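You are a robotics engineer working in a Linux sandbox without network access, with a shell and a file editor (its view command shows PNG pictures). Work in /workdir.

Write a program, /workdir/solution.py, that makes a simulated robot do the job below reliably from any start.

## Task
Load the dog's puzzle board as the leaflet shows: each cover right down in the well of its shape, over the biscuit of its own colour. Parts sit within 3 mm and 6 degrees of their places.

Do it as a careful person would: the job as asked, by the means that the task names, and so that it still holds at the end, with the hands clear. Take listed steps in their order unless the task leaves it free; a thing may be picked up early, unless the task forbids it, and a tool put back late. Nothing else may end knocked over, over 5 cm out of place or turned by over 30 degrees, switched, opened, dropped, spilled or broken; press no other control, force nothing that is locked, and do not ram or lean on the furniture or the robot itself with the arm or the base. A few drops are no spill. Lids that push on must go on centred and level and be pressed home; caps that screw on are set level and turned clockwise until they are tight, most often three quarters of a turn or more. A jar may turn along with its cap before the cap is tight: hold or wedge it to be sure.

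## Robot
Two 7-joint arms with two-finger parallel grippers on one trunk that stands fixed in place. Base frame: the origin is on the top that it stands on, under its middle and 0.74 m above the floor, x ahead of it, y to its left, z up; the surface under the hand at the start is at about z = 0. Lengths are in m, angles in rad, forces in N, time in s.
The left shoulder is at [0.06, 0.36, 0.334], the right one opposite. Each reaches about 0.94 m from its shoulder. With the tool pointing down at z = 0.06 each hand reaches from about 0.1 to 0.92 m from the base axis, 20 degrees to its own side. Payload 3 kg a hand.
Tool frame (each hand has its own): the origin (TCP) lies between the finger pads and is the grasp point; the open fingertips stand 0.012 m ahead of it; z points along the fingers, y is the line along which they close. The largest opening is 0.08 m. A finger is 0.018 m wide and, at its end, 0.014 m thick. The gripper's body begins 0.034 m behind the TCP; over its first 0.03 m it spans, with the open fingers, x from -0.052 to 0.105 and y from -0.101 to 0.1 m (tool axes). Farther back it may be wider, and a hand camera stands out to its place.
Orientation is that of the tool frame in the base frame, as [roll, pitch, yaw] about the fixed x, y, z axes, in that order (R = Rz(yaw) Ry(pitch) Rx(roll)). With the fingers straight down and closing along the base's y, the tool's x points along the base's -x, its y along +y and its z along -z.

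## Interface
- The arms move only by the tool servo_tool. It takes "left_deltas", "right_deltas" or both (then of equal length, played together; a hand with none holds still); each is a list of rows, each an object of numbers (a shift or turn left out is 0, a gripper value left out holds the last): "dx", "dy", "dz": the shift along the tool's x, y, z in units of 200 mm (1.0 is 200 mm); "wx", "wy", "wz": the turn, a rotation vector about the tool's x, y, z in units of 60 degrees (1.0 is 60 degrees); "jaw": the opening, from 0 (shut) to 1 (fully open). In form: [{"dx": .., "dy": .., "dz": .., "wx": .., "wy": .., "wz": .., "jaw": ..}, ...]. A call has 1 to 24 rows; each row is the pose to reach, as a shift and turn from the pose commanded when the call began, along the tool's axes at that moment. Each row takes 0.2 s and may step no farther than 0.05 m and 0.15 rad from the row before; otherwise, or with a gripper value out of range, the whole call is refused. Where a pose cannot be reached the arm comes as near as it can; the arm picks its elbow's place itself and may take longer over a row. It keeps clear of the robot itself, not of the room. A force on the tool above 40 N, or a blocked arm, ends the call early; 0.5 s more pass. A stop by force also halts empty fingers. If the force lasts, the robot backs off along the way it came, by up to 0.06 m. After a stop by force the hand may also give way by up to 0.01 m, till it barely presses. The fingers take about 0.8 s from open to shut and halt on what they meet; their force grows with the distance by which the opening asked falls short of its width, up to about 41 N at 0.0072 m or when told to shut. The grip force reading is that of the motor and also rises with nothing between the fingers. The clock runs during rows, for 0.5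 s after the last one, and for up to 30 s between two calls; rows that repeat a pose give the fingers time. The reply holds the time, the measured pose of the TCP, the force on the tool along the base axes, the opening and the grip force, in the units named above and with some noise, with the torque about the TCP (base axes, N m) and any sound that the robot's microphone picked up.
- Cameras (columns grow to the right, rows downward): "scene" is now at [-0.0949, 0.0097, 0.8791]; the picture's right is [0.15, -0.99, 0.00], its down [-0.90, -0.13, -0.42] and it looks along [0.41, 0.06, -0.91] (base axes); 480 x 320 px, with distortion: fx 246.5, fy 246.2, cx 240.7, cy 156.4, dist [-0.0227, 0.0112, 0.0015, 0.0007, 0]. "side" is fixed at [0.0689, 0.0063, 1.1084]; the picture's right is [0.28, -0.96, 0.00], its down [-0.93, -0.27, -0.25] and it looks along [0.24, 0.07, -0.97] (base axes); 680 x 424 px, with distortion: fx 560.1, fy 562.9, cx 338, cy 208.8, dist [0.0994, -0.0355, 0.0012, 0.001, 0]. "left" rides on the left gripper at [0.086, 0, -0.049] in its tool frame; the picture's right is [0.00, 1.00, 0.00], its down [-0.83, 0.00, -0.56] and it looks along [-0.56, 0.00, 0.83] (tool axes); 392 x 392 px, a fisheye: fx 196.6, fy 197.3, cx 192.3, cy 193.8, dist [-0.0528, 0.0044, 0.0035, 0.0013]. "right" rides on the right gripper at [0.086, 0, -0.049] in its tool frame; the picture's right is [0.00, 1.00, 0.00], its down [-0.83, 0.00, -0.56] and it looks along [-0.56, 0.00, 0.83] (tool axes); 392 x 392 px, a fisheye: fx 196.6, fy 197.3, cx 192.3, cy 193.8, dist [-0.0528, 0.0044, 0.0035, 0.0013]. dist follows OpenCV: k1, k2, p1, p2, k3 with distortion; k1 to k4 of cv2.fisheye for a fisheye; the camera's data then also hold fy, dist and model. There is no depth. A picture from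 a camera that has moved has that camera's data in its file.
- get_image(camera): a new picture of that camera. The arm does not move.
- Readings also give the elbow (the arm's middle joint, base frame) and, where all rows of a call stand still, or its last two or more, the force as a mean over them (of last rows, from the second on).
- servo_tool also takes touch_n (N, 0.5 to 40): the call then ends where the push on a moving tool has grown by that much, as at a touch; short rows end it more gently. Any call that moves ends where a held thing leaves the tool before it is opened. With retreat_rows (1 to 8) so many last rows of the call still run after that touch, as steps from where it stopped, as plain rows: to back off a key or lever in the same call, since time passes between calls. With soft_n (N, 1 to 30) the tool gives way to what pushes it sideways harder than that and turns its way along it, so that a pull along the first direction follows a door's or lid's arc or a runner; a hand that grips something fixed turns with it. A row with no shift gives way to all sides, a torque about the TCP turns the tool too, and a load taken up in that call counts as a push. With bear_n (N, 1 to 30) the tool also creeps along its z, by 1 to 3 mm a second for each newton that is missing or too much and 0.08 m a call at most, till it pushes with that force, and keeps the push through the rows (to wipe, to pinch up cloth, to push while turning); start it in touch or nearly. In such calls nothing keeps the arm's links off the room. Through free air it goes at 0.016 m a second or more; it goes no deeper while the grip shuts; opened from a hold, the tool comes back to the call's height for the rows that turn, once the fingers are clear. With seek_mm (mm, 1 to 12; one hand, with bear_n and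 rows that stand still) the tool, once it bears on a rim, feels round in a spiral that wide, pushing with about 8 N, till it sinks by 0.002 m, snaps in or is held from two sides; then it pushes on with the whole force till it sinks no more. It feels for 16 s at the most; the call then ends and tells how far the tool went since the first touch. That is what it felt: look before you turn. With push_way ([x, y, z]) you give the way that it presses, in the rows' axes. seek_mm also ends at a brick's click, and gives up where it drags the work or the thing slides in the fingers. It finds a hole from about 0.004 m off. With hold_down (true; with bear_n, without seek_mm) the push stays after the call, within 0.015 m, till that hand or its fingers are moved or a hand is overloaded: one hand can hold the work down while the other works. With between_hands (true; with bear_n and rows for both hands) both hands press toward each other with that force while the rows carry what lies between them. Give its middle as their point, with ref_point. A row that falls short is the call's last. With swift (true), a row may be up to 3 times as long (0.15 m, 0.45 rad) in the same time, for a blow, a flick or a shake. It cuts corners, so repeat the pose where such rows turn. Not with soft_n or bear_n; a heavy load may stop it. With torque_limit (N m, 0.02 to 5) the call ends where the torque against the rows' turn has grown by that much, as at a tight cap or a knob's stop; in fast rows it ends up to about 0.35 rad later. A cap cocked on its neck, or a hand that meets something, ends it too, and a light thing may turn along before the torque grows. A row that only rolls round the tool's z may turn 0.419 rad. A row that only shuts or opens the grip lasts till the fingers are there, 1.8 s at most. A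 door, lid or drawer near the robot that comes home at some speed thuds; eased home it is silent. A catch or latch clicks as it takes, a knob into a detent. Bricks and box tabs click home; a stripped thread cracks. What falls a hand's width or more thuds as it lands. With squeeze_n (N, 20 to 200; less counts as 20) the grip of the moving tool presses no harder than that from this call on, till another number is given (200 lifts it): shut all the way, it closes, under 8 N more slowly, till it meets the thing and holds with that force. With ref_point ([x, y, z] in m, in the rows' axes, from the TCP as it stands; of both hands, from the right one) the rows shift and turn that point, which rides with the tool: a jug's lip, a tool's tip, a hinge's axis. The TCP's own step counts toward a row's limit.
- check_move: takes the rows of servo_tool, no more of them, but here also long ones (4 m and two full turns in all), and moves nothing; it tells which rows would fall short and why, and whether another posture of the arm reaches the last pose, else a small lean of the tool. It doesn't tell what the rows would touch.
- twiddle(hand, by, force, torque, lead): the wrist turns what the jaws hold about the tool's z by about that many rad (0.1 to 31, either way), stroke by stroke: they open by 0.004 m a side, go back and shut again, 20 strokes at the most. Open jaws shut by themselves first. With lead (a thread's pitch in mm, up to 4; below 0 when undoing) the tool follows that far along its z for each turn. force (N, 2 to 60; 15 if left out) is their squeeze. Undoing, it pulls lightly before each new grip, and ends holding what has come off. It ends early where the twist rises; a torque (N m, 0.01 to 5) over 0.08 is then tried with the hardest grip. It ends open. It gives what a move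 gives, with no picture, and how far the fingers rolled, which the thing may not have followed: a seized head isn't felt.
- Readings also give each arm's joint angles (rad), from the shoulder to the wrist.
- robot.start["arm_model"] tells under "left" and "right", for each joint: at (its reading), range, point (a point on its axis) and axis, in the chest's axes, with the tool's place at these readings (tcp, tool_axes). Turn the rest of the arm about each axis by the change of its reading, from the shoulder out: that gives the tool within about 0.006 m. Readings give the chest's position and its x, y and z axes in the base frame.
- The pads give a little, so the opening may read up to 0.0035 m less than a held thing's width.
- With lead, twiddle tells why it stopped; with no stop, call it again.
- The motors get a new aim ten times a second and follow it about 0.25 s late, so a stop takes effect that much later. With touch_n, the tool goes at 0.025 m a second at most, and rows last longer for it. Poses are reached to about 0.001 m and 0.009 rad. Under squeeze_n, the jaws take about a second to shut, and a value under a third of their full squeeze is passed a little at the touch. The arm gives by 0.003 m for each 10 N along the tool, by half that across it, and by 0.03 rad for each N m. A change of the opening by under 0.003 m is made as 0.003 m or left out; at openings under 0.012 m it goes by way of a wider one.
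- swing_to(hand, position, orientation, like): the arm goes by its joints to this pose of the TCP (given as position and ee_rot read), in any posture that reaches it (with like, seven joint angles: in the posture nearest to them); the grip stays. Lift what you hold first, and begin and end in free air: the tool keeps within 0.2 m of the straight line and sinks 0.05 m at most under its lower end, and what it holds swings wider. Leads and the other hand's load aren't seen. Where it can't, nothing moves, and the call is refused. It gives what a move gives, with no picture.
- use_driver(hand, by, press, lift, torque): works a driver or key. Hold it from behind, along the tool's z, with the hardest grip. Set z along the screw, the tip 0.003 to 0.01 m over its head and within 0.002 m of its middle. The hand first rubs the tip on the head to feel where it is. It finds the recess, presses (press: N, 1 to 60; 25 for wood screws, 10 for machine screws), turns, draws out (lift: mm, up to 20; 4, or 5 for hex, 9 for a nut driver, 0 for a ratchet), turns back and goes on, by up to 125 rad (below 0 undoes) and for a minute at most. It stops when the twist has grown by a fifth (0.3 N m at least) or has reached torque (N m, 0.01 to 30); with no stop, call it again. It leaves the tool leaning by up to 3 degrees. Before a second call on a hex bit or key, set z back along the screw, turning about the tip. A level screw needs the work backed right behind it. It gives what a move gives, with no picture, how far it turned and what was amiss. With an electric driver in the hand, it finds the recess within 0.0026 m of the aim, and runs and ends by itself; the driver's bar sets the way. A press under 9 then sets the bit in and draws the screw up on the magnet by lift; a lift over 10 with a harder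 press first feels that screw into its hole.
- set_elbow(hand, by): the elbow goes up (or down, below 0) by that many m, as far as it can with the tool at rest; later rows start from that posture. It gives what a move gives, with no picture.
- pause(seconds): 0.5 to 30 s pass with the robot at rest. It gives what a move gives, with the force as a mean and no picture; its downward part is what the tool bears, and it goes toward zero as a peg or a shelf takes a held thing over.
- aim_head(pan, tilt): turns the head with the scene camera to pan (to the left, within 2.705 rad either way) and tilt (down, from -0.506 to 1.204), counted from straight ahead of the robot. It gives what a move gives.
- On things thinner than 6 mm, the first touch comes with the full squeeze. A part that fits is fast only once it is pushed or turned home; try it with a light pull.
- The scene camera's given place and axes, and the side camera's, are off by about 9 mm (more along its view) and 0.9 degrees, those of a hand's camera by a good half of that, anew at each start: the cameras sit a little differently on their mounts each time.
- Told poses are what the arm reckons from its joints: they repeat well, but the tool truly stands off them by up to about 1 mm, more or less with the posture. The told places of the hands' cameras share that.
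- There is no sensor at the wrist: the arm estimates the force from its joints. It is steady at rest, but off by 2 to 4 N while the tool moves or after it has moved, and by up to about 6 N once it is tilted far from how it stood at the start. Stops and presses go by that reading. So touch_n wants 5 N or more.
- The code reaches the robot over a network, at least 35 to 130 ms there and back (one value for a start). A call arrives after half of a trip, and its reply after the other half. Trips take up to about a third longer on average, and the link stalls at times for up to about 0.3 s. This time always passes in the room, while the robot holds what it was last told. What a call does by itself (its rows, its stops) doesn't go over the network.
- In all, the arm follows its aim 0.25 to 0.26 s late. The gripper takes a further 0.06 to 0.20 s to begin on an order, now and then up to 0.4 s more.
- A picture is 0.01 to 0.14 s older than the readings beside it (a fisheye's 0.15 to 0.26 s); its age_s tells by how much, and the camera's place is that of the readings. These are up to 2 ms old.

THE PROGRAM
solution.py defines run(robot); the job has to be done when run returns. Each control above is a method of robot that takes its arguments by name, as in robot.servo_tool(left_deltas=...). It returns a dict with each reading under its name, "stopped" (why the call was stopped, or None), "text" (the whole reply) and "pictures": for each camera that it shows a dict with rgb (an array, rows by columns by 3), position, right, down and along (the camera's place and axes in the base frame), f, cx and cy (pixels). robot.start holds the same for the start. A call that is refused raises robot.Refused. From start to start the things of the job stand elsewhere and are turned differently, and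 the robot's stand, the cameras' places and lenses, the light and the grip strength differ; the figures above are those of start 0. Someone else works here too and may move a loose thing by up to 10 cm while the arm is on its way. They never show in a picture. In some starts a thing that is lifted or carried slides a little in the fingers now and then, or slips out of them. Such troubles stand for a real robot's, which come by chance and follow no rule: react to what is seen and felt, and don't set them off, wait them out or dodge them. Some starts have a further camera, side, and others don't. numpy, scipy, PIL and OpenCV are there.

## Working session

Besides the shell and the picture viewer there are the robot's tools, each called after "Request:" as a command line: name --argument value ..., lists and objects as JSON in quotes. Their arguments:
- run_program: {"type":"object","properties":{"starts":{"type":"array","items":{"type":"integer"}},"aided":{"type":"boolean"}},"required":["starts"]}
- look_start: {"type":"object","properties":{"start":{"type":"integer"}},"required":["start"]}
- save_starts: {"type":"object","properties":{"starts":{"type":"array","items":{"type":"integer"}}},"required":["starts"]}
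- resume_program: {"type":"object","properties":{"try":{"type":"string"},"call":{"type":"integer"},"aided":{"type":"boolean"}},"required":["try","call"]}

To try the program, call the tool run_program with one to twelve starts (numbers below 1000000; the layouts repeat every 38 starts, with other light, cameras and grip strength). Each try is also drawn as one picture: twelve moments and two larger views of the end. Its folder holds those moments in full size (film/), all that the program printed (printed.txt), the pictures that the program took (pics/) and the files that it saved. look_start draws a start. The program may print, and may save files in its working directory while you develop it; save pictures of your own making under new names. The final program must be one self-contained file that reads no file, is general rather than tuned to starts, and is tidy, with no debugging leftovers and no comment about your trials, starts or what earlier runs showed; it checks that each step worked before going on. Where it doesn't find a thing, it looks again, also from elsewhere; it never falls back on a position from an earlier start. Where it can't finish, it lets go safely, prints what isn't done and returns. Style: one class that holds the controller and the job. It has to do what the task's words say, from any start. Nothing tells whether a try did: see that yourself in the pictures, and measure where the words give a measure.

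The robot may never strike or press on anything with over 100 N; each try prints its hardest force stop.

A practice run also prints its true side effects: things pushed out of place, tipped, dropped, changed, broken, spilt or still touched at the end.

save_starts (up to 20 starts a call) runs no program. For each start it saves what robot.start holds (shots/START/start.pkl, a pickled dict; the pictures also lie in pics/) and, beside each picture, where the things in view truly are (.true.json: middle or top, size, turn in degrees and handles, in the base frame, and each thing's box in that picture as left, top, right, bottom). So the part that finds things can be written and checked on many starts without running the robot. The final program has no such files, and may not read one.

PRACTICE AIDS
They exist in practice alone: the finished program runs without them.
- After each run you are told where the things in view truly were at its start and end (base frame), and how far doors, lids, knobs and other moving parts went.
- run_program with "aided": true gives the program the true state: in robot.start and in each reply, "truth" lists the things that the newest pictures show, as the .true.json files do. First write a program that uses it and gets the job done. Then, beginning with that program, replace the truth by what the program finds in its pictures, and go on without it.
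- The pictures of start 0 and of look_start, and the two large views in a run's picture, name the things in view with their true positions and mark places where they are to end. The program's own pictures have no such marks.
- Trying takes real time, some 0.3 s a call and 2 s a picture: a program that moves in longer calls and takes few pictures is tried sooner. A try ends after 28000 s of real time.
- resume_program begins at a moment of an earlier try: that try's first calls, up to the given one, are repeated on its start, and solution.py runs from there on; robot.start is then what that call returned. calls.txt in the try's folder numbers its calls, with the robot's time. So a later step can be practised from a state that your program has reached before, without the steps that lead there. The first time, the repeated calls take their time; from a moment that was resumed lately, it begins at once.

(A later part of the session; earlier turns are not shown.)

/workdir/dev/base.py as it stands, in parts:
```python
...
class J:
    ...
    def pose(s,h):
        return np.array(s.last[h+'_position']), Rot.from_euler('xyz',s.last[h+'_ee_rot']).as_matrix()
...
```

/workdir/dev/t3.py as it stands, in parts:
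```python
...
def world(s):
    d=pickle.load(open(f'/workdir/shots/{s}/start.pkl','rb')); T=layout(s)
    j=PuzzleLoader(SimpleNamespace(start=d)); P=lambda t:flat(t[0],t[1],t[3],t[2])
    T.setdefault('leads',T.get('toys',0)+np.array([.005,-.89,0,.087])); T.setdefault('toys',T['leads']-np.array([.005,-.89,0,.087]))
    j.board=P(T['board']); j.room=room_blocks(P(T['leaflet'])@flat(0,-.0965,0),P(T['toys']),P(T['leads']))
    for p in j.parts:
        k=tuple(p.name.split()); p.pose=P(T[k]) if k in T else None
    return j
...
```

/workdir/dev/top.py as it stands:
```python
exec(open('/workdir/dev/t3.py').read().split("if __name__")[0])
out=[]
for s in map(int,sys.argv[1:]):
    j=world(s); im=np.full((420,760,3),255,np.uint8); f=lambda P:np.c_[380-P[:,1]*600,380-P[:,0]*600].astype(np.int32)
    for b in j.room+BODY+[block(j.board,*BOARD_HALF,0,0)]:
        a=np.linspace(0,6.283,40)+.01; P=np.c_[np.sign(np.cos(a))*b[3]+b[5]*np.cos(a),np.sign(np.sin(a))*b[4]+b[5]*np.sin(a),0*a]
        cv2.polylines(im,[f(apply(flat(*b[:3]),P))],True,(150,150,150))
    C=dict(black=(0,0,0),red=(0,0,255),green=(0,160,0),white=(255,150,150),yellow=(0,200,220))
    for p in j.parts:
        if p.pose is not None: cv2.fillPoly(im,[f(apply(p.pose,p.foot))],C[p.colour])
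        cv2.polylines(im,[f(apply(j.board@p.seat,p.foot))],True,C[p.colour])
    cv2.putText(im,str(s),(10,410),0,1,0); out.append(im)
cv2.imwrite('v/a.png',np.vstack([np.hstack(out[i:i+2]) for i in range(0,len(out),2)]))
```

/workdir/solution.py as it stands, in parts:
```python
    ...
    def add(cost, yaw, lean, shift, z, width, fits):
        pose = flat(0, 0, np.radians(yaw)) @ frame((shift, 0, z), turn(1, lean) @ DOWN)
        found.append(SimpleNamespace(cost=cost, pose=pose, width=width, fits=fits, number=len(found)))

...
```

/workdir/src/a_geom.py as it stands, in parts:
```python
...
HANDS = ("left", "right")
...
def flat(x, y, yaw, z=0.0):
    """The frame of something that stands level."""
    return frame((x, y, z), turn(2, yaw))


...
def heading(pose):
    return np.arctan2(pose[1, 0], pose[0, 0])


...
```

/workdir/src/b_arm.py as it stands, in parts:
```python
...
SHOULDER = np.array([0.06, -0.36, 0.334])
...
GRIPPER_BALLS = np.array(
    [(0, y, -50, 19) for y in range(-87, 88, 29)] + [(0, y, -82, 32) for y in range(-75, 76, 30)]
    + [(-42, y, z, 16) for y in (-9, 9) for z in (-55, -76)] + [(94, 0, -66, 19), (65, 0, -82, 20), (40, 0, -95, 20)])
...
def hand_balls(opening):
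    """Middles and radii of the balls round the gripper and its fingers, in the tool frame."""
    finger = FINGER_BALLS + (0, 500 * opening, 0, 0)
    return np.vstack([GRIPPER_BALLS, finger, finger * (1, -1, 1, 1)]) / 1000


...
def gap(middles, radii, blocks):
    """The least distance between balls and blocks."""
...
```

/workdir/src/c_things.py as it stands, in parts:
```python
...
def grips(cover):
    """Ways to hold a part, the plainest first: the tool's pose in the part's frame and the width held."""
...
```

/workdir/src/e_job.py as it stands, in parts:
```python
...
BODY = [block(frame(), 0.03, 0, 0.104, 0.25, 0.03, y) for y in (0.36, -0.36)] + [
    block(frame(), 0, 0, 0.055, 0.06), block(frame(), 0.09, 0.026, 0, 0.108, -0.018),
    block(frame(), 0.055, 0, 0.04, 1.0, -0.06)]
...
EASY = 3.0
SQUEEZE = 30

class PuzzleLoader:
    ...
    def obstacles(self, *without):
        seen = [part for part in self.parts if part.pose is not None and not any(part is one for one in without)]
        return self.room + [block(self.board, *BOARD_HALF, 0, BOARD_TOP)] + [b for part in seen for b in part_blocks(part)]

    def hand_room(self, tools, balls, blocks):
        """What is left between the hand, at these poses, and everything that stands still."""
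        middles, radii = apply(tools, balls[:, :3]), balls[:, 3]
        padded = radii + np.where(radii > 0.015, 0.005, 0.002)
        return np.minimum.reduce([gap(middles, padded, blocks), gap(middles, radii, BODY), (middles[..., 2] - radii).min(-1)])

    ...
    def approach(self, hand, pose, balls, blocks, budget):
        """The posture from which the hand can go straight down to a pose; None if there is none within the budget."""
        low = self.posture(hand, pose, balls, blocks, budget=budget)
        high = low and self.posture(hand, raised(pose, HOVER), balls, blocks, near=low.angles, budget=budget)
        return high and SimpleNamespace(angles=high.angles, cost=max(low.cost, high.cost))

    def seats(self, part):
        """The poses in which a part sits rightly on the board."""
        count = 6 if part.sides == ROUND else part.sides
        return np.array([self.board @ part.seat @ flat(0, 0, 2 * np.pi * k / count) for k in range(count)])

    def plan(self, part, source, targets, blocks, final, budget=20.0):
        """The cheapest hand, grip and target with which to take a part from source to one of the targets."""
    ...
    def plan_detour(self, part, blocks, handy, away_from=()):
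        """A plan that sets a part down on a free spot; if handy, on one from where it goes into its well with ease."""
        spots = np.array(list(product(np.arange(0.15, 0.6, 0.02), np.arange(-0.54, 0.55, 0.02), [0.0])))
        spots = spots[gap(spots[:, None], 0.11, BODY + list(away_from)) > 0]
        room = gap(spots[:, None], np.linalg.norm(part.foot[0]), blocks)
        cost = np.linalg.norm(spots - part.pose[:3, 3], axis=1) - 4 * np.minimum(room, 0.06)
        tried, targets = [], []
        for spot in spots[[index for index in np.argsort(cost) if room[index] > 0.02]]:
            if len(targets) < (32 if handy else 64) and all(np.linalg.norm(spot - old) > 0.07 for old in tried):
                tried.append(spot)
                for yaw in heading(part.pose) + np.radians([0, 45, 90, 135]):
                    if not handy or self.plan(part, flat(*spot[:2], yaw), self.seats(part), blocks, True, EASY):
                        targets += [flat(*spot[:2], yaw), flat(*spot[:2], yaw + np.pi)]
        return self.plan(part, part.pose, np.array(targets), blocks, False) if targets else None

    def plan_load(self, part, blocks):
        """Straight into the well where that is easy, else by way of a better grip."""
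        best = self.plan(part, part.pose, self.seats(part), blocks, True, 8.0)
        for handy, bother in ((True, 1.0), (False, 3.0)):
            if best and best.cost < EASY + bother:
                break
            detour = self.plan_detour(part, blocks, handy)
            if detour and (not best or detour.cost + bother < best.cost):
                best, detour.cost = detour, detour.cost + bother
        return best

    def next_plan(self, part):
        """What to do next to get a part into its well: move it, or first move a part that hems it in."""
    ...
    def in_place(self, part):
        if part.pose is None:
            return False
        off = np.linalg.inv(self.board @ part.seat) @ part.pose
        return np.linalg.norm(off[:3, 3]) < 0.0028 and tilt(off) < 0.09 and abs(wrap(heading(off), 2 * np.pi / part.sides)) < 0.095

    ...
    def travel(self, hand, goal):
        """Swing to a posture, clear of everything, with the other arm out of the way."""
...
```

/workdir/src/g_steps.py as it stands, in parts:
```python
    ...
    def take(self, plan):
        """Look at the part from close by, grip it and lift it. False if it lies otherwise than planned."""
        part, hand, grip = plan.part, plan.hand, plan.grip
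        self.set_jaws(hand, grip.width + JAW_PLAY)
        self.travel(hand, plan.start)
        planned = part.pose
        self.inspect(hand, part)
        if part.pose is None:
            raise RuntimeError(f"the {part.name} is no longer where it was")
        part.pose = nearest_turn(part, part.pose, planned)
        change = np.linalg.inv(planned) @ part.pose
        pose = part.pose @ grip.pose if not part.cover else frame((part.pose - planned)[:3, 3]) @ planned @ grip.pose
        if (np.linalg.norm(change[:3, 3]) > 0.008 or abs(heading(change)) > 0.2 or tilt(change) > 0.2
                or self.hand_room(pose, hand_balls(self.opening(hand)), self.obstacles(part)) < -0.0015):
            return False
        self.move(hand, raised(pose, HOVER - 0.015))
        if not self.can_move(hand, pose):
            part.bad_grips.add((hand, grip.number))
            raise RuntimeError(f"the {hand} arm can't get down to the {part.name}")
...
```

```bash
cd /workdir; cat dev/ld.py dev/wrap.py dev/wrap_truth.py dev/wrap_run.py dev/t3.py dev/cam.py dev/truth.py dev/r3.py
```

```text
import glob,sys,pickle
sys.path.insert(0,'/workdir/dev')
exec(''.join(open(f).read() for f in sorted(glob.glob('/workdir/src/*.py'))))
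np.set_printoptions(precision=3,suppress=True,linewidth=160)


# ======================= DEV WRAPPER =======================
import pickle, time, traceback
COV={'round cover':'green','square cover':'red','six-sided cover':'black','three-sided cover':'yellow','five-sided cover':'white'}
class Spy:
    def __init__(s,robot):
        s._r=robot; s.start=robot.start; s.Refused=robot.Refused; s.log=[]; s.last=robot.start; s.job=None; s.n=0
    def __getattr__(s,name):
        f=getattr(s._r,name)
        def call(**kw):
            s.n+=1
            try: o=f(**kw)
            except s.Refused as e:
                print(f'   [{s.n}] REFUSED',name,e,{k:np.round(v,2).tolist() for k,v in kw.items() if k in('position','like')}); raise
            if name=='get_image':
                import inspect as I
                j=s.job; h=j.held
                s.log.append(dict(n=s.n,cam=kw['camera'],tag=[x.function for x in I.stack(0)[1:5]],state={k:v for k,v in s.last.items() if k not in('pictures','truth','arm_model')},truth=o.get('truth'),
                    pic={k:v for k,v in o['pictures'][kw['camera']].items() if k!='rgb'},held=h and (h.part.name,h.pose.copy()),focus=getattr(j,'focus',None),board=j.board,parts={p.name:p.pose for p in j.parts},mounts={k:v.copy() for k,v in j.mounts.items()}))
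            elif name!='check_move':
                s.last=o
                if o.get('stopped') and 'changed by as much' not in o['stopped']: print(f'   [{s.n}] STOP',name,o['stopped'])
                if name=='swing_to':
                    e=abs(np.array(o[kw['hand']+'_joint angles'])-kw['like']).max()
                    if e>.35: print(f'   [{s.n}] posture off',np.round(kw['like'],2),o[kw['hand']+'_joint angles'])
                if 'seek_mm' in kw: print(f'   [{s.n}] SEEK',o['stopped'],o['text'][-200:].replace('\n',' ') if not o['stopped'] else '')
                if 'heard' in o['text'] or 'sound' in o['text']: print(f'   [{s.n}] SOUND',[l for l in o['text'].split('\n') if 'heard' in l or 'sound' in l])
            elif 'fall short' in o['text']: print(f'   [{s.n}]',o['text'][:160])
            return o
        return call
def true_poses(things,old):
    """name -> (pose, tilt)"""
    T={}; bones=[t for t in things if t['name']=='bone biscuit']
    for i,t in enumerate(things):
        n=t['name']; c=np.array(t['centre'],float); a=np.radians(t['yaw'])
        if n=='bone biscuit':
            if len(bones)==5: col=['green','red','black','yellow','white'][[id(b) for b in bones].index(id(t))]
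            else:
                order=['green','red','black','yellow','white']
                lo=max([order.index(COV[u['name']])+1 for u in things[:i] if u['name'] in COV]+[0]+[order.index(k.split()[0])+1 for k in T if k.endswith('biscuit')]); hi=min([order.index(COV[u['name']]) for u in things[i:] if u['name'] in COV]+[4])
                cand=order[lo:hi+1] or order
                col=min(cand,key=lambda k:np.linalg.norm(old[k+' biscuit'][:2,3]-c[:2]) if old.get(k+' biscuit') is not None else .15)
            name=col+' biscuit'
        elif n in COV:
            c[:2]-={'yellow':0.0125,'white':0.0032}.get(COV[n],0)*np.array([-np.sin(a),np.cos(a)]); name=COV[n]+' cover'
        else: name=n
        T[name]=flat(c[0],c[1],a,t['foot_top_z'][0]); T[name+'/tilt']=t['tilt']
    return T
class Dev(PuzzleLoader):
    known={}
    def true(s,o):
        T=true_poses(o.get('truth') or [],s.known)
        for k,v in T.items():
            if '/' in k: continue
            if k in s.known and not(s.held and s.held.part.name==k) and k not in s.handled and (d:=np.linalg.norm((s.known[k]-v)[:2,3]))>.004:
                print(f'   [{s.robot.n}] TRUTH moved {k} {1000*d:.0f} mm from',s.known[k][:3,3].round(3),'to',v[:3,3].round(3),'turn',round(np.degrees(wrap(heading(v)-heading(s.known[k])))),'tilt',T[k+'/tilt'])
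            if not(s.held and s.held.part.name==k): s.handled.discard(k)
            s.known[k]=v
        return T
    handled=set()
    def take(s,plan):
        g=plan.grip.pose; s.focus=plan.part.name
        print(f"[{s.robot.n}] t={s.state['t']:.0f} {plan.part.name} {plan.hand} final={plan.final} cost {plan.cost:.1f} lean {np.degrees(np.arcsin(g[2,0])):.0f} w{plan.grip.width*1000:.0f} sh{1000*np.hypot(*g[:2,3]):.0f}")
        try: return super().take(plan)
        finally:
            if s.held or plan.part.pose is None: s.handled.add(plan.part.name)
    def descend(s,hand,pose,force):
        left=super().descend(hand,pose,force)
        if s.held or left>.002: print(f'   [{s.robot.n}] down: left {1000*left:.1f}',s.state[hand+'_contact_force'],'opening',s.opening(hand))
        return left
    def adopt(s,T):
        for p in s.parts:
            if p.name in T and not(s.held and s.held.part is p): p.pose=T[p.name]
        s.board=T.get('puzzle board',s.board)
    def survey(s):
        T=s.true(s.robot.start); s.clear_view(); T.update(s.true(s.photo('scene'))); s.adopt(T)
        toys=T.get('dog toys carton'); leads=T.get('dog leads carton',flat(0.005,-.89,0)@toys)
        s.room=room_blocks(T['leaflet']@flat(0,-.0965,0),toys,leads)
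        for h in HANDS: s.calibrate(h)
    def search(s,parts):
        for h in HANDS: s.park(h)
        for c in ('scene','left','right'): s.adopt(s.true(s.photo(c)))
    def inspect(s,hand,part):
        T=s.true(s.photo(hand)); part.pose=None; s.adopt(T)
        if part.pose is not None and T[part.name+'/tilt']>3: print('   TILT',part.name,T[part.name+'/tilt'],part.pose[:3,3])
    def sight(s,hand):
        T=s.true(s.photo(hand)); s.adopt(T); n=s.held.part.name
        if n in T:
            new=np.linalg.inv(s.tool(hand))@T[n]; d=np.linalg.inv(s.held.pose)@new
            print('   in hand: shift',(1000*(new-s.held.pose)[:3,3]).round(1),'turn',round(np.degrees(wrap(heading(d),2*np.pi/s.held.part.sides)),1),'tilt',T[n+'/tilt'])
            if np.linalg.norm(d[:3,3])>.0018 or abs(heading(d))>.03: s.held.pose=new
def run(robot):
    spy=Spy(robot); t0=time.process_time()
    job=Dev(spy); spy.job=job
    try: job.work()
    except Exception: traceback.print_exc(file=__import__('sys').stdout); raise
    finally:
        pickle.dump(spy.log,open('log.pkl','wb')); print('cpu',round(time.process_time()-t0),'calls',spy.n,'pics',len(spy.log))
exec(open('/workdir/dev/ld.py').read())
import time
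from truth import layout
def world(s):
    d=pickle.load(open(f'/workdir/shots/{s}/start.pkl','rb')); T=layout(s)
    j=PuzzleLoader(SimpleNamespace(start=d)); P=lambda t:flat(t[0],t[1],t[3],t[2])
    T.setdefault('leads',T.get('toys',0)+np.array([.005,-.89,0,.087])); T.setdefault('toys',T['leads']-np.array([.005,-.89,0,.087]))
    j.board=P(T['board']); j.room=room_blocks(P(T['leaflet'])@flat(0,-.0965,0),P(T['toys']),P(T['leads']))
    for p in j.parts:
        k=tuple(p.name.split()); p.pose=P(T[k]) if k in T else None
    return j
if __name__=='__main__':
  for s in map(int,sys.argv[1:]) if len(sys.argv)>1 else range(38):
    j=world(s); o=[]; N=0; t0=time.time()
    for p in j.parts:
      for n in range(6):
        if p.pose is None or j.in_place(p): break
        try: pl=j.next_plan(p)
        except RuntimeError as e: o.append('\n  !! '+str(e)); break
        g=pl.grip.pose; lean=np.degrees(np.arcsin(g[2,0]))
        if pl.cost>6 or pl.part is not p: o.append(f"\n   {p.name}/{pl.part.name} {pl.final} {pl.hand[0]} c{pl.cost:.1f} lean{lean:.0f} sh{1000*np.hypot(*g[:2,3]):.0f} w{pl.grip.width*1000:.0f} q3 {pl.start[2]:.1f} q5 {pl.start[4]:.1f}")
        pl.part.pose=pl.target; N+=1
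    print(s,f'{time.time()-t0:.1f}s',N,*o)
import numpy as np, cv2
from scipy.spatial.transform import Rotation as Rot
class View:
    def __init__(s,p,fix=None):
        s.rgb=p['rgb']; s.p=p
        s.c0=np.array(p['position'],float)
        A=np.array([p['right'],p['down'],p['along']],float).T
        u,_,vt=np.linalg.svd(A); s.R0=u@vt
        s.f=np.array([p['f'],p.get('fy',p['f'])]); s.cc=np.array([p['cx'],p['cy']]); s.k=np.array(p['dist']); s.fish=p['model']=='fisheye'
        s.set(np.zeros(6) if fix is None else fix)
    def set(s,x):
        s.c=s.c0+s.R0@x[:3]; s.R=s.R0@Rot.from_rotvec(x[3:6]).as_matrix()
    def proj(s,P):
        q=(P-s.c)@s.R
        if s.fish:
            r=np.hypot(q[...,0],q[...,1])+1e-12; t=np.arctan2(r,q[...,2]); t2=t*t; k=s.k
            d=t*(1+t2*(k[0]+t2*(k[1]+t2*(k[2]+t2*k[3]))))
            return q[...,:2]*(d/r)[...,None]*s.f+s.cc
        x=q[...,0]/q[...,2]; y=q[...,1]/q[...,2]; r2=x*x+y*y; k1,k2,p1,p2,k3=s.k
        g=1+r2*(k1+r2*(k2+r2*k3))
        return np.stack([x*g+2*p1*x*y+p2*(r2+2*x*x),y*g+p1*(r2+2*y*y)+2*p2*x*y],-1)*s.f+s.cc
    def sample(s,P,img=None):
        uv=s.proj(P).astype(np.float32)
        return cv2.remap(s.rgb if img is None else img,uv[...,0],uv[...,1],cv2.INTER_CUBIC)
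def Rz(a): return Rot.from_euler('z',a).as_matrix()
def ray(v,uv):
    uv=np.asarray(uv,float); m=(uv-v.cc)/v.f
    if v.fish:
        d=np.linalg.norm(m,axis=-1); t=d.copy(); k=v.k
        for _ in range(8):
            t2=t*t; t=d/(1+t2*(k[0]+t2*(k[1]+t2*(k[2]+t2*k[3]))))
        q=np.concatenate([m*(np.sin(t)/(d+1e-12))[...,None],np.cos(t)[...,None]],-1)
    else:
        n=cv2.undistortPoints(m.reshape(-1,1,2),np.eye(3),v.k).reshape(m.shape)
        q=np.concatenate([n,np.ones(m.shape[:-1]+(1,))],-1)
    return q@v.R.T
def onz(v,uv,z=0):
    d=ray(v,uv); return v.c+d*((z-v.c[2])/d[...,2])[...,None]
import json,glob,numpy as np
COV={'round cover':'green','square cover':'red','six-sided cover':'black','three-sided cover':'yellow','five-sided cover':'white'}
ORDER=['green','red','black','yellow','white']
def label(things,T=None):
    """truth list -> dict with axis-centred positions"""
    T={} if T is None else T
    bones=[t for t in things if t['name']=='bone biscuit']
    for i,t in enumerate(things):
        n=t['name']; c=np.array(t['centre'],float); a=np.radians(t['yaw'])
        if n=='bone biscuit':
            if len(bones)==5: col=ORDER[[id(b) for b in bones].index(id(t))]
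            elif i+1<len(things) and things[i+1]['name'] in COV and (i==0 or things[i-1]['name']!='bone biscuit'): col=COV[things[i+1]['name']]
            else: continue
            T.setdefault((col,'biscuit'),np.r_[c[:2],t['foot_top_z'][0],a])
        elif n in COV:
            col=COV[n]
            off={'yellow':0.0125,'white':0.0032}.get(col,0)
            c[:2]-=off*np.array([-np.sin(a),np.cos(a)])
            T[(col,'cover')]=np.r_[c[:2],t['foot_top_z'][0],a]
        else: T[{'puzzle board':'board','leaflet':'leaflet','dog toys carton':'toys','dog leads carton':'leads'}[n]]=np.r_[c[:2],0,a]
    return T
def layout(s):
    T={}
    Ls=[json.load(open(f))['things'] for f in glob.glob(f'/workdir/shots/{s}/pics/*.true.json')]
    for L in sorted(Ls,key=lambda L:-len(L)): label(L,T)
    return T
import sys; sys.path.insert(0,'dev')
src=open('dev/r2.py').read()
head=src[:src.index("x=x0.copy()")]
exec(head)
np.set_printoptions(precision=2,suppress=True)
L=pickle.load(open('runs/008_start21/log.pkl','rb'))
fixes={}
for hand in ['left','right']:
    V=[View(o['pictures'][c]) for t,c,o,_ in L if t=='board' and c==hand]
    x=x0.copy(); x[6:9]=.435,.05,-np.pi/2; x[10:30]=[-.102,.05,.029,0, 0,.05,.027,0, .102,.05,.028,0, -.06,-.062,.026,0, .06,-.052,.028,0]
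    for it,w in enumerate([12,8,5,3,2,2,2,2]):
        P,N,G=model(x)
        for v in V: v.set(x[:6])
        M=[measure(v,P,N,G,w) for v in V]
        if it<3: M=[(m[0]&((G<5)|(G==10)),)+m[1:] for m in M]
        free=list(range(9)) if it<4 else [i for i in range(32) if i not in (13,9,14,15,17)]
        def res(y):
            xx=x.copy(); xx[free]=y; P,N,G=model(xx); r=[]
            for v,(ok,q,n,far) in zip(V,M):
                v.set(xx[:6]); r.append(((v.proj(P[ok])-q[ok])*n[ok]).sum(1))
            return np.concatenate(r)
        o=least_squares(res,x[free],loss='cauchy',f_scale=max(.3,w/6),x_scale=.001); x[free]=o.x
    print(hand,np.median(abs(o.fun)),'cam',x[:3]*1000,np.degrees(x[3:6]),'board',x[6:8]*1000,np.degrees(x[8]))
    print(x[10:30].reshape(5,4)*[1000,1000,1000,57.3]); print(x[30:]*1000)
    fixes[hand]=x[:6].copy()
pickle.dump(fixes,open('dev/fix21.pkl','wb'))
out=[]
for i in [6,9,12,19,22,25,33,40]:
    t,c,o,last=L[i]; v=View(o['pictures'][c],fixes[c])
    p=np.array(last[c+'_position']); 
    u=np.round(v.proj(p+[0,0,-0.02])).astype(int)
    im=v.rgb[u[1]-75:u[1]+75,u[0]-75:u[0]+75][::-1,::-1,::-1]
    out.append(cv2.resize((255*(im/255.)**.75).astype(np.uint8),None,fx=3,fy=3,interpolation=cv2.INTER_CUBIC))
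cv2.imwrite('v/a.png',np.vstack([np.hstack(out[:4]),np.hstack(out[4:])]))
```

```bash
cd /workdir; sed -i 's/^SQUEEZE = 30/SQUEEZE = 20/' src/e_job.py; python - <<'E'
import re
s=open('src/g_steps.py').read()
s=s.replace("""        self.travel(hand, plan.start)
        planned = part.pose
""","""        try:
            self.travel(hand, plan.start)
        except (RuntimeError, self.robot.Refused):
            part.bad_grips.add((hand, grip.number))
            raise
        planned = part.pose
""")
open('src/g_steps.py','w').write(s)
E
cat src/*.py dev/wrap.py dev/wrap_truth.py dev/wrap_run.py > solution.py; cat dev/r2.py; export OMP_NUM_THREADS=1; (python dev/t3.py $(seq 0 18) > v/t3a.txt 2>&1 &) ; python dev/t3.py $(seq 19 37) > v/t3b.txt 2>&1; sleep 20; cat v/t3a.txt v/t3b.txt
```

```text
import sys; sys.path.insert(0,'dev')
from cam import *
import pickle
from scipy.optimize import least_squares
from scipy.ndimage import map_coordinates, gaussian_filter
L=pickle.load(open('runs/005_start0/log.pkl','rb'))
V=[View(o['pictures'][c]) for t,c,o,_ in L if t=='board']
def ring(n,r,a0,m=60):
    if n==0:
        a=np.arange(m)*2*np.pi/m; N=np.c_[np.cos(a),np.sin(a)]; return r*N,N
    P=[];NN=[]
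    for i in range(n):
        a=a0+2*np.pi*i/n; nn=np.array([np.cos(a),np.sin(a)]); t=np.array([-nn[1],nn[0]])
        s=np.linspace(-.8,.8,m//n)*r*np.tan(np.pi/n)
        P.append(r*nn+s[:,None]*t); NN.append(np.tile(nn,(len(s),1)))
    return np.vstack(P),np.vstack(NN)
ns=[0,4,6,3,5]
# params: cam6, board x y yaw, top z, wells(5x4), pocket r, z, hx, hy
x0=np.r_[np.zeros(6),.37,.045,np.radians(-91),.026,
 [-.1,.05,.029,0, 0,.05,.027,0, .1,.05,.0275,0, -.06,-.06,.026,0, .06,-.05,.028,0], .021,.016,.16,.11]
def model(x):
    P=[];N=[];G=[]
    for i,n in enumerate(ns):
        cx,cy,r,a=x[10+4*i:14+4*i]
        p,nn=ring(n,r,-np.pi/2+a); P.append(np.c_[p+[cx,cy],np.full(len(p),x[9])]); N.append(nn); G+= [i]*len(p)
        p,nn=ring(0,x[30],0,30); P.append(np.c_[p+[cx,cy],np.full(len(p),x[31])]); N.append(nn); G+= [5+i]*len(p)
    s=np.linspace(-.9,.9,30)
    for nn,p in [((1,0),np.c_[0*s+x[32],s*x[33]]),((-1,0),np.c_[0*s-x[32],s*x[33]]),((0,1),np.c_[s*x[32],0*s+x[33]]),((0,-1),np.c_[s*x[32],0*s-x[33]])]:
        P.append(np.c_[p,0*s+x[9]]); N.append(-np.tile(nn,(30,1))); G+=[10]*30
    P=np.vstack(P); N=np.vstack(N); N=np.c_[N,0*N[:,0]]
    R=Rz(x[8]); return P@R.T+[x[6],x[7],0],N@R.T,np.array(G)
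def measure(v,P,N,G,w):
    g=gaussian_filter(v.rgb.astype(float).mean(2),0.5)
    uv=v.proj(P); T=np.cross([0,0,1],N); t=v.proj(P+1e-4*T)-uv; t/=np.linalg.norm(t,axis=1)[:,None]
    n=np.c_[t[:,1],-t[:,0]]; n*=np.sign(((v.proj(P+1e-4*N)-uv)*n).sum(1))[:,None]
    s=np.arange(-w,w+.01,.25)
    prof=0
    for o in (-1,0,1):
        q=uv[:,None]+s[None,:,None]*n[:,None]+o*t[:,None]
        prof=prof+map_coordinates(g,[q[...,1],q[...,0]],order=3,mode='nearest')/3
    d=np.gradient(prof,axis=1)*4
    k=d[:,1:-1].argmax(1)+1; i=np.arange(len(k)); a,b,c=d[i,k-1],d[i,k],d[i,k+1]
    off=s[k]+.25*np.clip((a-c)/(2*(a-2*b+c)-1e-9),-.5,.5)
    rr=np.linalg.norm(uv-v.cc,axis=1)
    ok=(b>3)&(b>=a)&(b>=c)&(rr<185)&(uv[:,1]<250)
    far=((P-v.c)*N).sum(1)>0
    ok&=~((G>=5)&(G<10)&~far)
    return ok,uv+off[:,None]*n,n,far
x=x0.copy()
for it,w in enumerate([10,8,5,3,2,2,2,2]):
    P,N,G=model(x); M=[]
    for v in V: v.set(x[:6]); m=measure(v,P,N,G,w); 
    M=[measure(v,P,N,G,w) for v in V]
    if it<3: M=[(m[0]&((G<5)|(G==10)),)+m[1:] for m in M]
    free=list(range(9)) if it<3 else [i for i in range(34) if i not in (13,9)]
    def res(y):
        xx=x.copy(); xx[free]=y; P,N,G=model(xx); r=[]
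        for v,(ok,q,n,far) in zip(V,M):
            v.set(xx[:6]); r.append(((v.proj(P[ok])-q[ok])*n[ok]).sum(1))
        return np.concatenate(r)
    o=least_squares(res,x[free],loss='cauchy',f_scale=max(.3,w/6),x_scale=.001); x[free]=o.x
    print(w,len(o.fun),np.median(abs(o.fun)))
np.set_printoptions(precision=2,suppress=True)
print('cam',x[:3]*1000,np.degrees(x[3:6]),'board',x[6:8]*1000,np.degrees(x[8]),x[9]*1000)
print(x[10:30].reshape(5,4)*[1000,1000,1000,57.3]); print(x[30:]*1000)
P,N,G=model(x)
for v,(ok,q,n,far) in zip(V,M):
    v.set(x[:6]); r=((v.proj(P)-q)*n).sum(1); print(np.median(abs(r[ok])).round(2),np.median(r[ok&far&(G<5)]).round(2),np.median(r[ok&~far&(G<5)]).round(2),np.median(r[ok&(G==10)]).round(2))
np.save('dev/fixL0.npy',x[:6])
# per view free pose
fx=[x[:6].copy() for v in V]
for it in range(4):
    P,N,G=model(x); M=[]
    for v,f in zip(V,fx): v.set(f); M.append(measure(v,P,N,G,2))
    free=[i for i in range(10,32) if i not in (13,)]
    def res(y):
        xx=x.copy(); xx[free]=y[:len(free)]; P,N,G=model(xx); r=[]
        for j,(v,(ok,q,n,far)) in enumerate(zip(V,M)):
            f=y[len(free)+6*j:][:6]
            v.set(f); r.append(((v.proj(P[ok])-q[ok])*n[ok]).sum(1)); r.append((f-x[:6])/[.002,.002,.002,.005,.005,.005])
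        return np.concatenate(r)
    o=least_squares(res,np.r_[x[free],np.concatenate(fx)],loss='cauchy',f_scale=.3,x_scale=.001); x[free]=o.x[:len(free)]; fx=list(o.x[len(free):].reshape(-1,6))
    print(np.median(abs(o.fun)))
print(x[10:30].reshape(5,4)*[1000,1000,1000,57.3]); print(x[30:]*1000)
for v,f in zip(V,fx): print(v.R0@(f[:3]-x[:3])*1000,v.R0@(f[3:]-x[3:6])*1000,v.p['age_s'])
0 1.9s 12
1 1.1s 11
2 2.8s 13
3 1.7s 12
4 1.7s 12
5 1.4s 11
6 1.2s 11
7 1.4s 12
8 17.2s 20 
   black biscuit/red cover False l c1.4 lean0 sh0 w22 q3 0.8 q5 -0.8 
   black biscuit/black biscuit False l c8.0 lean-34 sh0 w18 q3 0.4 q5 0.2 
   green biscuit/green biscuit False r c8.0 lean50 sh0 w36 q3 0.2 q5 -0.5 
   green biscuit/green biscuit False r c6.1 lean40 sh0 w36 q3 -0.1 q5 0.2 
   green biscuit/green biscuit False r c6.1 lean40 sh0 w36 q3 -0.1 q5 0.2 
   green biscuit/green biscuit False r c6.1 lean40 sh0 w36 q3 -0.1 q5 0.2 
   green biscuit/green biscuit False r c6.1 lean40 sh0 w36 q3 -0.1 q5 0.2 
   green biscuit/green biscuit False r c6.1 lean40 sh0 w36 q3 -0.1 q5 0.2 
   white biscuit/white biscuit False r c7.0 lean40 sh5 w36 q3 0.9 q5 0.2
9 1.3s 12
10 3.5s 12
11 1.4s 11
12 1.7s 12
13 1.3s 11
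14 1.4s 11
15 2.3s 12
16 2.1s 12
17 1.5s 11
18 1.5s 11
19 1.8s 12
20 1.9s 13
21 0.6s 10
22 0.7s 10
23 1.6s 12
24 4.9s 14 
   black biscuit/black biscuit False r c6.9 lean50 sh0 w18 q3 -0.0 q5 0.2
25 1.5s 12
26 1.3s 12
27 2.0s 12 
   black biscuit/black biscuit False l c8.1 lean-34 sh10 w36 q3 0.8 q5 -0.1
28 1.9s 12 
   green biscuit/green biscuit False r c7.0 lean-15 sh5 w36 q3 -0.4 q5 0.4
29 1.9s 13
30 2.0s 12
31 2.5s 13
32 1.6s 12 
   green biscuit/green biscuit False l c6.3 lean-34 sh10 w18 q3 0.6 q5 0.5
33 2.1s 12 
   black biscuit/black biscuit False l c6.1 lean-34 sh10 w18 q3 0.6 q5 -0.1
34 3.7s 15 
   green biscuit/green biscuit False r c6.3 lean50 sh0 w18 q3 0.0 q5 -0.3
35 2.3s 12
36 1.2s 11
37 0.6s 10
```

```bash
cd /workdir; export OMP_NUM_THREADS=1; cat > dev/t5.py <<'E'
import sys
sys.argv=sys.argv[:1]+['--']
exec(open('/workdir/dev/t3.py').read().split("if __name__")[0])
j=world(8)
print(j.board, j.room[0])
for p in j.parts: print(p.name,p.pose[:2,3],np.degrees(heading(p.pose)).round())
for p in j.parts:
    for n in range(6):
        if j.in_place(p): break
        pl=j.next_plan(p); print(pl.part.name,pl.final,round(pl.cost,1),pl.target[:2,3]); pl.part.pose=pl.target
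    if p.name=='green biscuit':
        bl=j.obstacles(p)
        for g in grips(False)[:2]:
            for t in j.seats(p):
                print(t[:3,3],j.hand_room(t@g.pose,GRIPPER_BALLS/1000,bl),j.hand_room(t@g.pose,GRIPPER_BALLS/1000,j.room),[j.approach(h,t@g.pose,GRIPPER_BALLS/1000,bl,20) for h in HANDS])
        break
E
python dev/t5.py
```

```text
[[ 0.999  0.035  0.     0.236]
 [-0.035  0.999  0.    -0.045]
 [ 0.     0.     1.     0.   ]
 [ 0.     0.     0.     1.   ]] (np.float64(0.6224842364486866), np.float64(0.009806324066258853), np.float64(-1.5533430342749532), 0.21, 0.2, 0, 0.265, 0.53)
black biscuit [ 0.197 -0.356] 173.0
red biscuit [0.179 0.122] -135.0
green biscuit [ 0.03  -0.189] -121.0
white biscuit [0.084 0.217] -167.0
yellow biscuit [ 0.242 -0.209] 68.0
black cover [0.287 0.236] -72.0
red cover [ 0.243 -0.287] -133.0
green cover [0.268 0.124] 100.0
white cover [0.244 0.404] 27.0
yellow cover [ 0.265 -0.435] -171.0
red cover False 1.4 [ 0.33 -0.22]
black biscuit False 8.0 [0.21 0.52]
black biscuit False 5.9 [0.21 0.2 ]
black biscuit True 1.0 [0.34  0.001]
red biscuit True 1.2 [0.238 0.005]
green biscuit False 8.0 [ 0.19 -0.54]
green biscuit False 6.1 [ 0.19 -0.54]
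green biscuit False 6.1 [ 0.19 -0.54]
green biscuit False 6.1 [ 0.19 -0.54]
green biscuit False 6.1 [ 0.19 -0.54]
green biscuit False 6.1 [ 0.19 -0.54]
[0.136 0.009 0.008] -0.019 -0.019 [None, None]
[0.136 0.009 0.008] 0.005518600274052737 0.005518600274052737 [namespace(angles=array([ 1.185,  0.079,  0.159,  2.842, -0.057,  0.221, -1.778]), cost=np.float64(0.7398276799847544)), namespace(angles=array([ 0.606,  0.149,  0.674,  2.779, -0.366,  0.262, -1.478]), cost=np.float64(3.031054054078261))]
[0.136 0.009 0.008] 0.005518600274052737 0.005518600274052737 [namespace(angles=array([ 1.185,  0.079,  0.159,  2.842, -0.057,  0.221, -1.778]), cost=np.float64(0.7398276799847544)), namespace(angles=array([ 0.606,  0.149,  0.674,  2.779, -0.366,  0.262, -1.478]), cost=np.float64(3.031054054078261))]
[0.136 0.009 0.008] -0.019 -0.019 [None, None]
```

```bash
cd /workdir; export OMP_NUM_THREADS=1; cat >> dev/t5.py <<'E'
print(p.pose)
a=j.plan(p,p.pose,j.seats(p),bl,True,20); print(a and (a.cost,a.hand))
a=j.plan_detour(p,bl,True); print(a and (a.cost,a.hand,a.target,a.grip))
for g in grips(False)[:2]: print(j.hand_room(p.pose@g.pose,hand_balls(.038),bl),j.approach('right',p.pose@g.pose,hand_balls(.038),bl,20))
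for x in (.15,.2,.25,.3,.35,.4):
  print(x,[ (lambda a:a and round(a.cost,1))(min([j.plan(p,flat(x,y,yaw),j.seats(p),bl,True,8) for yaw in (0,.8,1.6,2.4)],key=lambda a:a.cost if a else 99)) for y in (-.3,-.2,.15,.2,.3)])
E
python dev/t5.py | tail -22; grep -n "" dev/top.py
```

```text
[0.136 0.009 0.008] 0.005518600274052737 0.005518600274052737 [namespace(angles=array([ 1.185,  0.079,  0.159,  2.842, -0.057,  0.221, -1.778]), cost=np.float64(0.7398276799847544)), namespace(angles=array([ 0.606,  0.149,  0.674,  2.779, -0.366,  0.262, -1.478]), cost=np.float64(3.031054054078261))]
[0.136 0.009 0.008] -0.019 -0.019 [None, None]
[[ 0.97  -0.242  0.     0.19 ]
 [ 0.242  0.97   0.    -0.54 ]
 [ 0.     0.     1.     0.   ]
 [ 0.     0.     0.     1.   ]]
None
(np.float64(6.008989262957871), 'right', array([[-0.857, -0.515,  0.   ,  0.35 ],
       [ 0.515, -0.857,  0.   ,  0.12 ],
       [ 0.   ,  0.   ,  1.   ,  0.   ],
       [ 0.   ,  0.   ,  0.   ,  1.   ]]), namespace(cost=np.float64(2.7653981633974483), pose=array([[-0.847,  0.208, -0.489, -0.005],
       [ 0.18 ,  0.978,  0.104,  0.001],
       [ 0.5  ,  0.   , -0.866,  0.018],
       [ 0.   ,  0.   ,  0.   ,  1.   ]]), width=0.018, fits=False, number=89))
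0.0085 namespace(angles=array([ 1.082, -0.447, -1.746,  2.927,  1.842, -0.457, -2.798]), cost=np.float64(17.080503316515593))
0.0085 namespace(angles=array([-1.441,  0.197,  0.658,  2.758,  2.649, -0.256, -0.558]), cost=np.float64(16.333184686144442))
0.15 [None, None, np.float64(3.8), None, None]
0.2 [None, np.float64(1.5), np.float64(3.7), np.float64(3.8), None]
0.25 [np.float64(2.8), np.float64(1.5), None, np.float64(3.9), np.float64(5.0)]
0.3 [None, None, np.float64(2.4), None, None]
0.35 [None, None, np.float64(1.8), None, None]
0.4 [None, None, None, None, None]
1:exec(open('/workdir/dev/t3.py').read().split("if __name__")[0])
2:out=[]
3:for s in map(int,sys.argv[1:]):
4:    j=world(s); im=np.full((420,760,3),255,np.uint8); f=lambda P:np.c_[380-P[:,1]*600,380-P[:,0]*600].astype(np.int32)
5:    for b in j.room+BODY+[block(j.board,*BOARD_HALF,0,0)]:
6:        a=np.linspace(0,6.283,40)+.01; P=np.c_[np.sign(np.cos(a))*b[3]+b[5]*np.cos(a),np.sign(np.sin(a))*b[4]+b[5]*np.sin(a),0*a]
7:        cv2.polylines(im,[f(apply(flat(*b[:3]),P))],True,(150,150,150))
8:    C=dict(black=(0,0,0),red=(0,0,255),green=(0,160,0),white=(255,150,150),yellow=(0,200,220))
9:    for p in j.parts:
10:        if p.pose is not None: cv2.fillPoly(im,[f(apply(p.pose,p.foot))],C[p.colour])
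11:        cv2.polylines(im,[f(apply(j.board@p.seat,p.foot))],True,C[p.colour])
12:    cv2.putText(im,str(s),(10,410),0,1,0); out.append(im)
13:cv2.imwrite('v/a.png',np.vstack([np.hstack(out[i:i+2]) for i in range(0,len(out),2)]))
```

```bash
cd /workdir; export OMP_NUM_THREADS=1; python - <<'E'
s=open('src/e_job.py').read()
s=s.replace("""        spots = spots[gap(spots[:, None], 0.11, BODY + list(away_from)) > 0]
""","""        spots = spots[gap(spots[:, None], 0.11, BODY + list(away_from)) > 0]
        spots = spots[np.hypot(spots[:, 0] - SHOULDER[0], abs(spots[:, 1]) + SHOULDER[1]) > 0.27]
""")
s=s.replace("""        for handy, bother in ((True, 1.0), (False, 3.0)):
            if best and best.cost < EASY + bother:
                break
""","""        for handy, bother, enough in ((True, 1.0, EASY + 1), (False, 3.0, 8.0)):
            if best and best.cost < enough:
                break
""")
open('src/e_job.py','w').write(s)
E
(python dev/t3.py $(seq 0 18) > v/t3a.txt 2>&1 &) ; python dev/t3.py $(seq 19 37) > v/t3b.txt 2>&1; sleep 15; cat v/t3a.txt v/t3b.txt
```

```text
0 1.8s 12
1 1.1s 11
2 2.7s 13
3 1.6s 12
4 1.6s 12
5 1.3s 11
6 1.2s 11
7 1.4s 12
8 15.8s 18 
   black biscuit/red cover False l c1.4 lean0 sh0 w22 q3 0.8 q5 -0.8 
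   black biscuit/yellow cover False r c3.0 lean30 sh1 w22 q3 -0.1 q5 0.1 
   black biscuit/black biscuit False l c11.0 lean-34 sh0 w18 q3 0.4 q5 0.2 
   black biscuit/black biscuit False l c8.4 lean30 sh0 w18 q3 0.3 q5 1.2 
   black biscuit/black biscuit False l c8.4 lean30 sh0 w18 q3 0.3 q5 1.2 
   black biscuit/black biscuit False l c8.4 lean30 sh0 w18 q3 0.3 q5 1.2 
   green biscuit/green biscuit False r c9.3 lean-15 sh0 w18 q3 -0.6 q5 -2.5 
   white biscuit/white biscuit False r c10.7 lean-34 sh10 w36 q3 0.8 q5 -2.1
9 1.4s 12
10 3.2s 12
11 1.4s 11
12 1.5s 12
13 1.2s 11
14 1.3s 11
15 2.4s 12
16 2.0s 12
17 1.5s 11
18 1.5s 11
19 1.7s 12
20 1.8s 13
21 0.6s 10
22 0.7s 10
23 1.4s 12
24 3.9s 14 
   black biscuit/black biscuit False r c6.9 lean50 sh0 w18 q3 -0.0 q5 0.2
25 1.5s 12
26 1.1s 12
27 1.9s 12 
   black biscuit/black biscuit False l c8.4 lean-34 sh10 w36 q3 0.8 q5 -0.1
28 1.6s 12 
   green biscuit/green biscuit False r c7.1 lean-15 sh5 w36 q3 -0.4 q5 0.4
29 1.7s 13
30 1.9s 12
31 2.4s 13
32 1.5s 12 
   green biscuit/green biscuit False l c6.4 lean-34 sh10 w18 q3 0.6 q5 0.5
33 1.8s 12 
   black biscuit/black biscuit False l c6.2 lean-34 sh10 w18 q3 0.6 q5 -0.1
34 3.1s 15
35 2.3s 12
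36 1.2s 11
37 0.6s 10
```

```bash
cd /workdir; export OMP_NUM_THREADS=1; python dev/top.py 8 24; python - <<'E'
import sys
exec(open('/workdir/dev/t3.py').read().split("if __name__")[0])
j=world(8)
for p in j.parts[:4]:
    for n in range(6):
        if j.in_place(p): break
        pl=j.next_plan(p); print(pl.part.name,pl.hand,pl.final,round(pl.cost,1),pl.target[:2,3],np.degrees(heading(pl.target)).round(),pl.start,pl.end); pl.part.pose=pl.target
E
```

```text
red cover left False 1.4 [ 0.33 -0.22] -88.0 [ 0.6    0.907  0.835  1.667 -0.804  0.946 -0.578] [ 1.028  0.592  0.113  1.864 -0.099  0.691 -0.338]
yellow cover right False 3.0 [ 0.27 -0.54] -126.0 [-0.273 -0.133 -0.129  2.936  0.073  0.858  0.082] [-0.423 -0.05  -0.127  2.843 -0.526  0.806 -0.338]
black biscuit left False 11.0 [0.29 0.52] -52.0 [ 0.971  1.061  0.431  1.229  0.226  1.068 -1.958] [-1.754  0.043  0.983  2.932  1.381  0.566 -2.798]
black biscuit left False 8.4 [0.29 0.52] -52.0 [-1.059  0.026  0.324  2.917  1.17   0.563  0.382] [-1.059  0.026  0.324  2.917  1.17   0.563  0.382]
black biscuit left False 8.4 [0.29 0.52] -52.0 [-1.059  0.026  0.324  2.917  1.17   0.563  0.382] [-1.059  0.026  0.324  2.917  1.17   0.563  0.382]
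black biscuit left False 8.4 [0.29 0.52] -52.0 [-1.059  0.026  0.324  2.917  1.17   0.563  0.382] [-1.059  0.026  0.324  2.917  1.17   0.563  0.382]
red biscuit right True 1.2 [0.238 0.005] 178.0 [ 1.122  0.36   0.183  2.398 -0.168  0.395 -2.478] [ 0.982  0.165  0.12   2.698 -0.071  0.28  -1.938]
green biscuit right False 9.3 [0.35 0.16] 59.0 [ 1.949  0.307 -0.564  2.783 -2.495 -0.427 -0.278] [ 1.053  0.529  0.003  2.21  -0.058  0.141  0.082]
green biscuit left True 1.8 [0.136 0.009] -2.0 [ 0.512  0.098  0.08   2.86  -0.043  0.184 -1.478] [ 1.185  0.079  0.159  2.842 -0.057  0.221 -1.778]
white biscuit right False 10.7 [0.19 0.12] -32.0 [ 0.638  0.757  0.796  2.137 -2.084  0.423  1.742] [ 0.863  0.562  0.357  2.052  0.167  1.057 -2.638]
white biscuit right True 1.5 [ 0.294 -0.099] -2.0 [ 1.414  0.356 -0.095  2.397  0.087  0.392  1.802] [ 0.798  0.062  0.038  2.87  -0.011  0.21   0.882]
```

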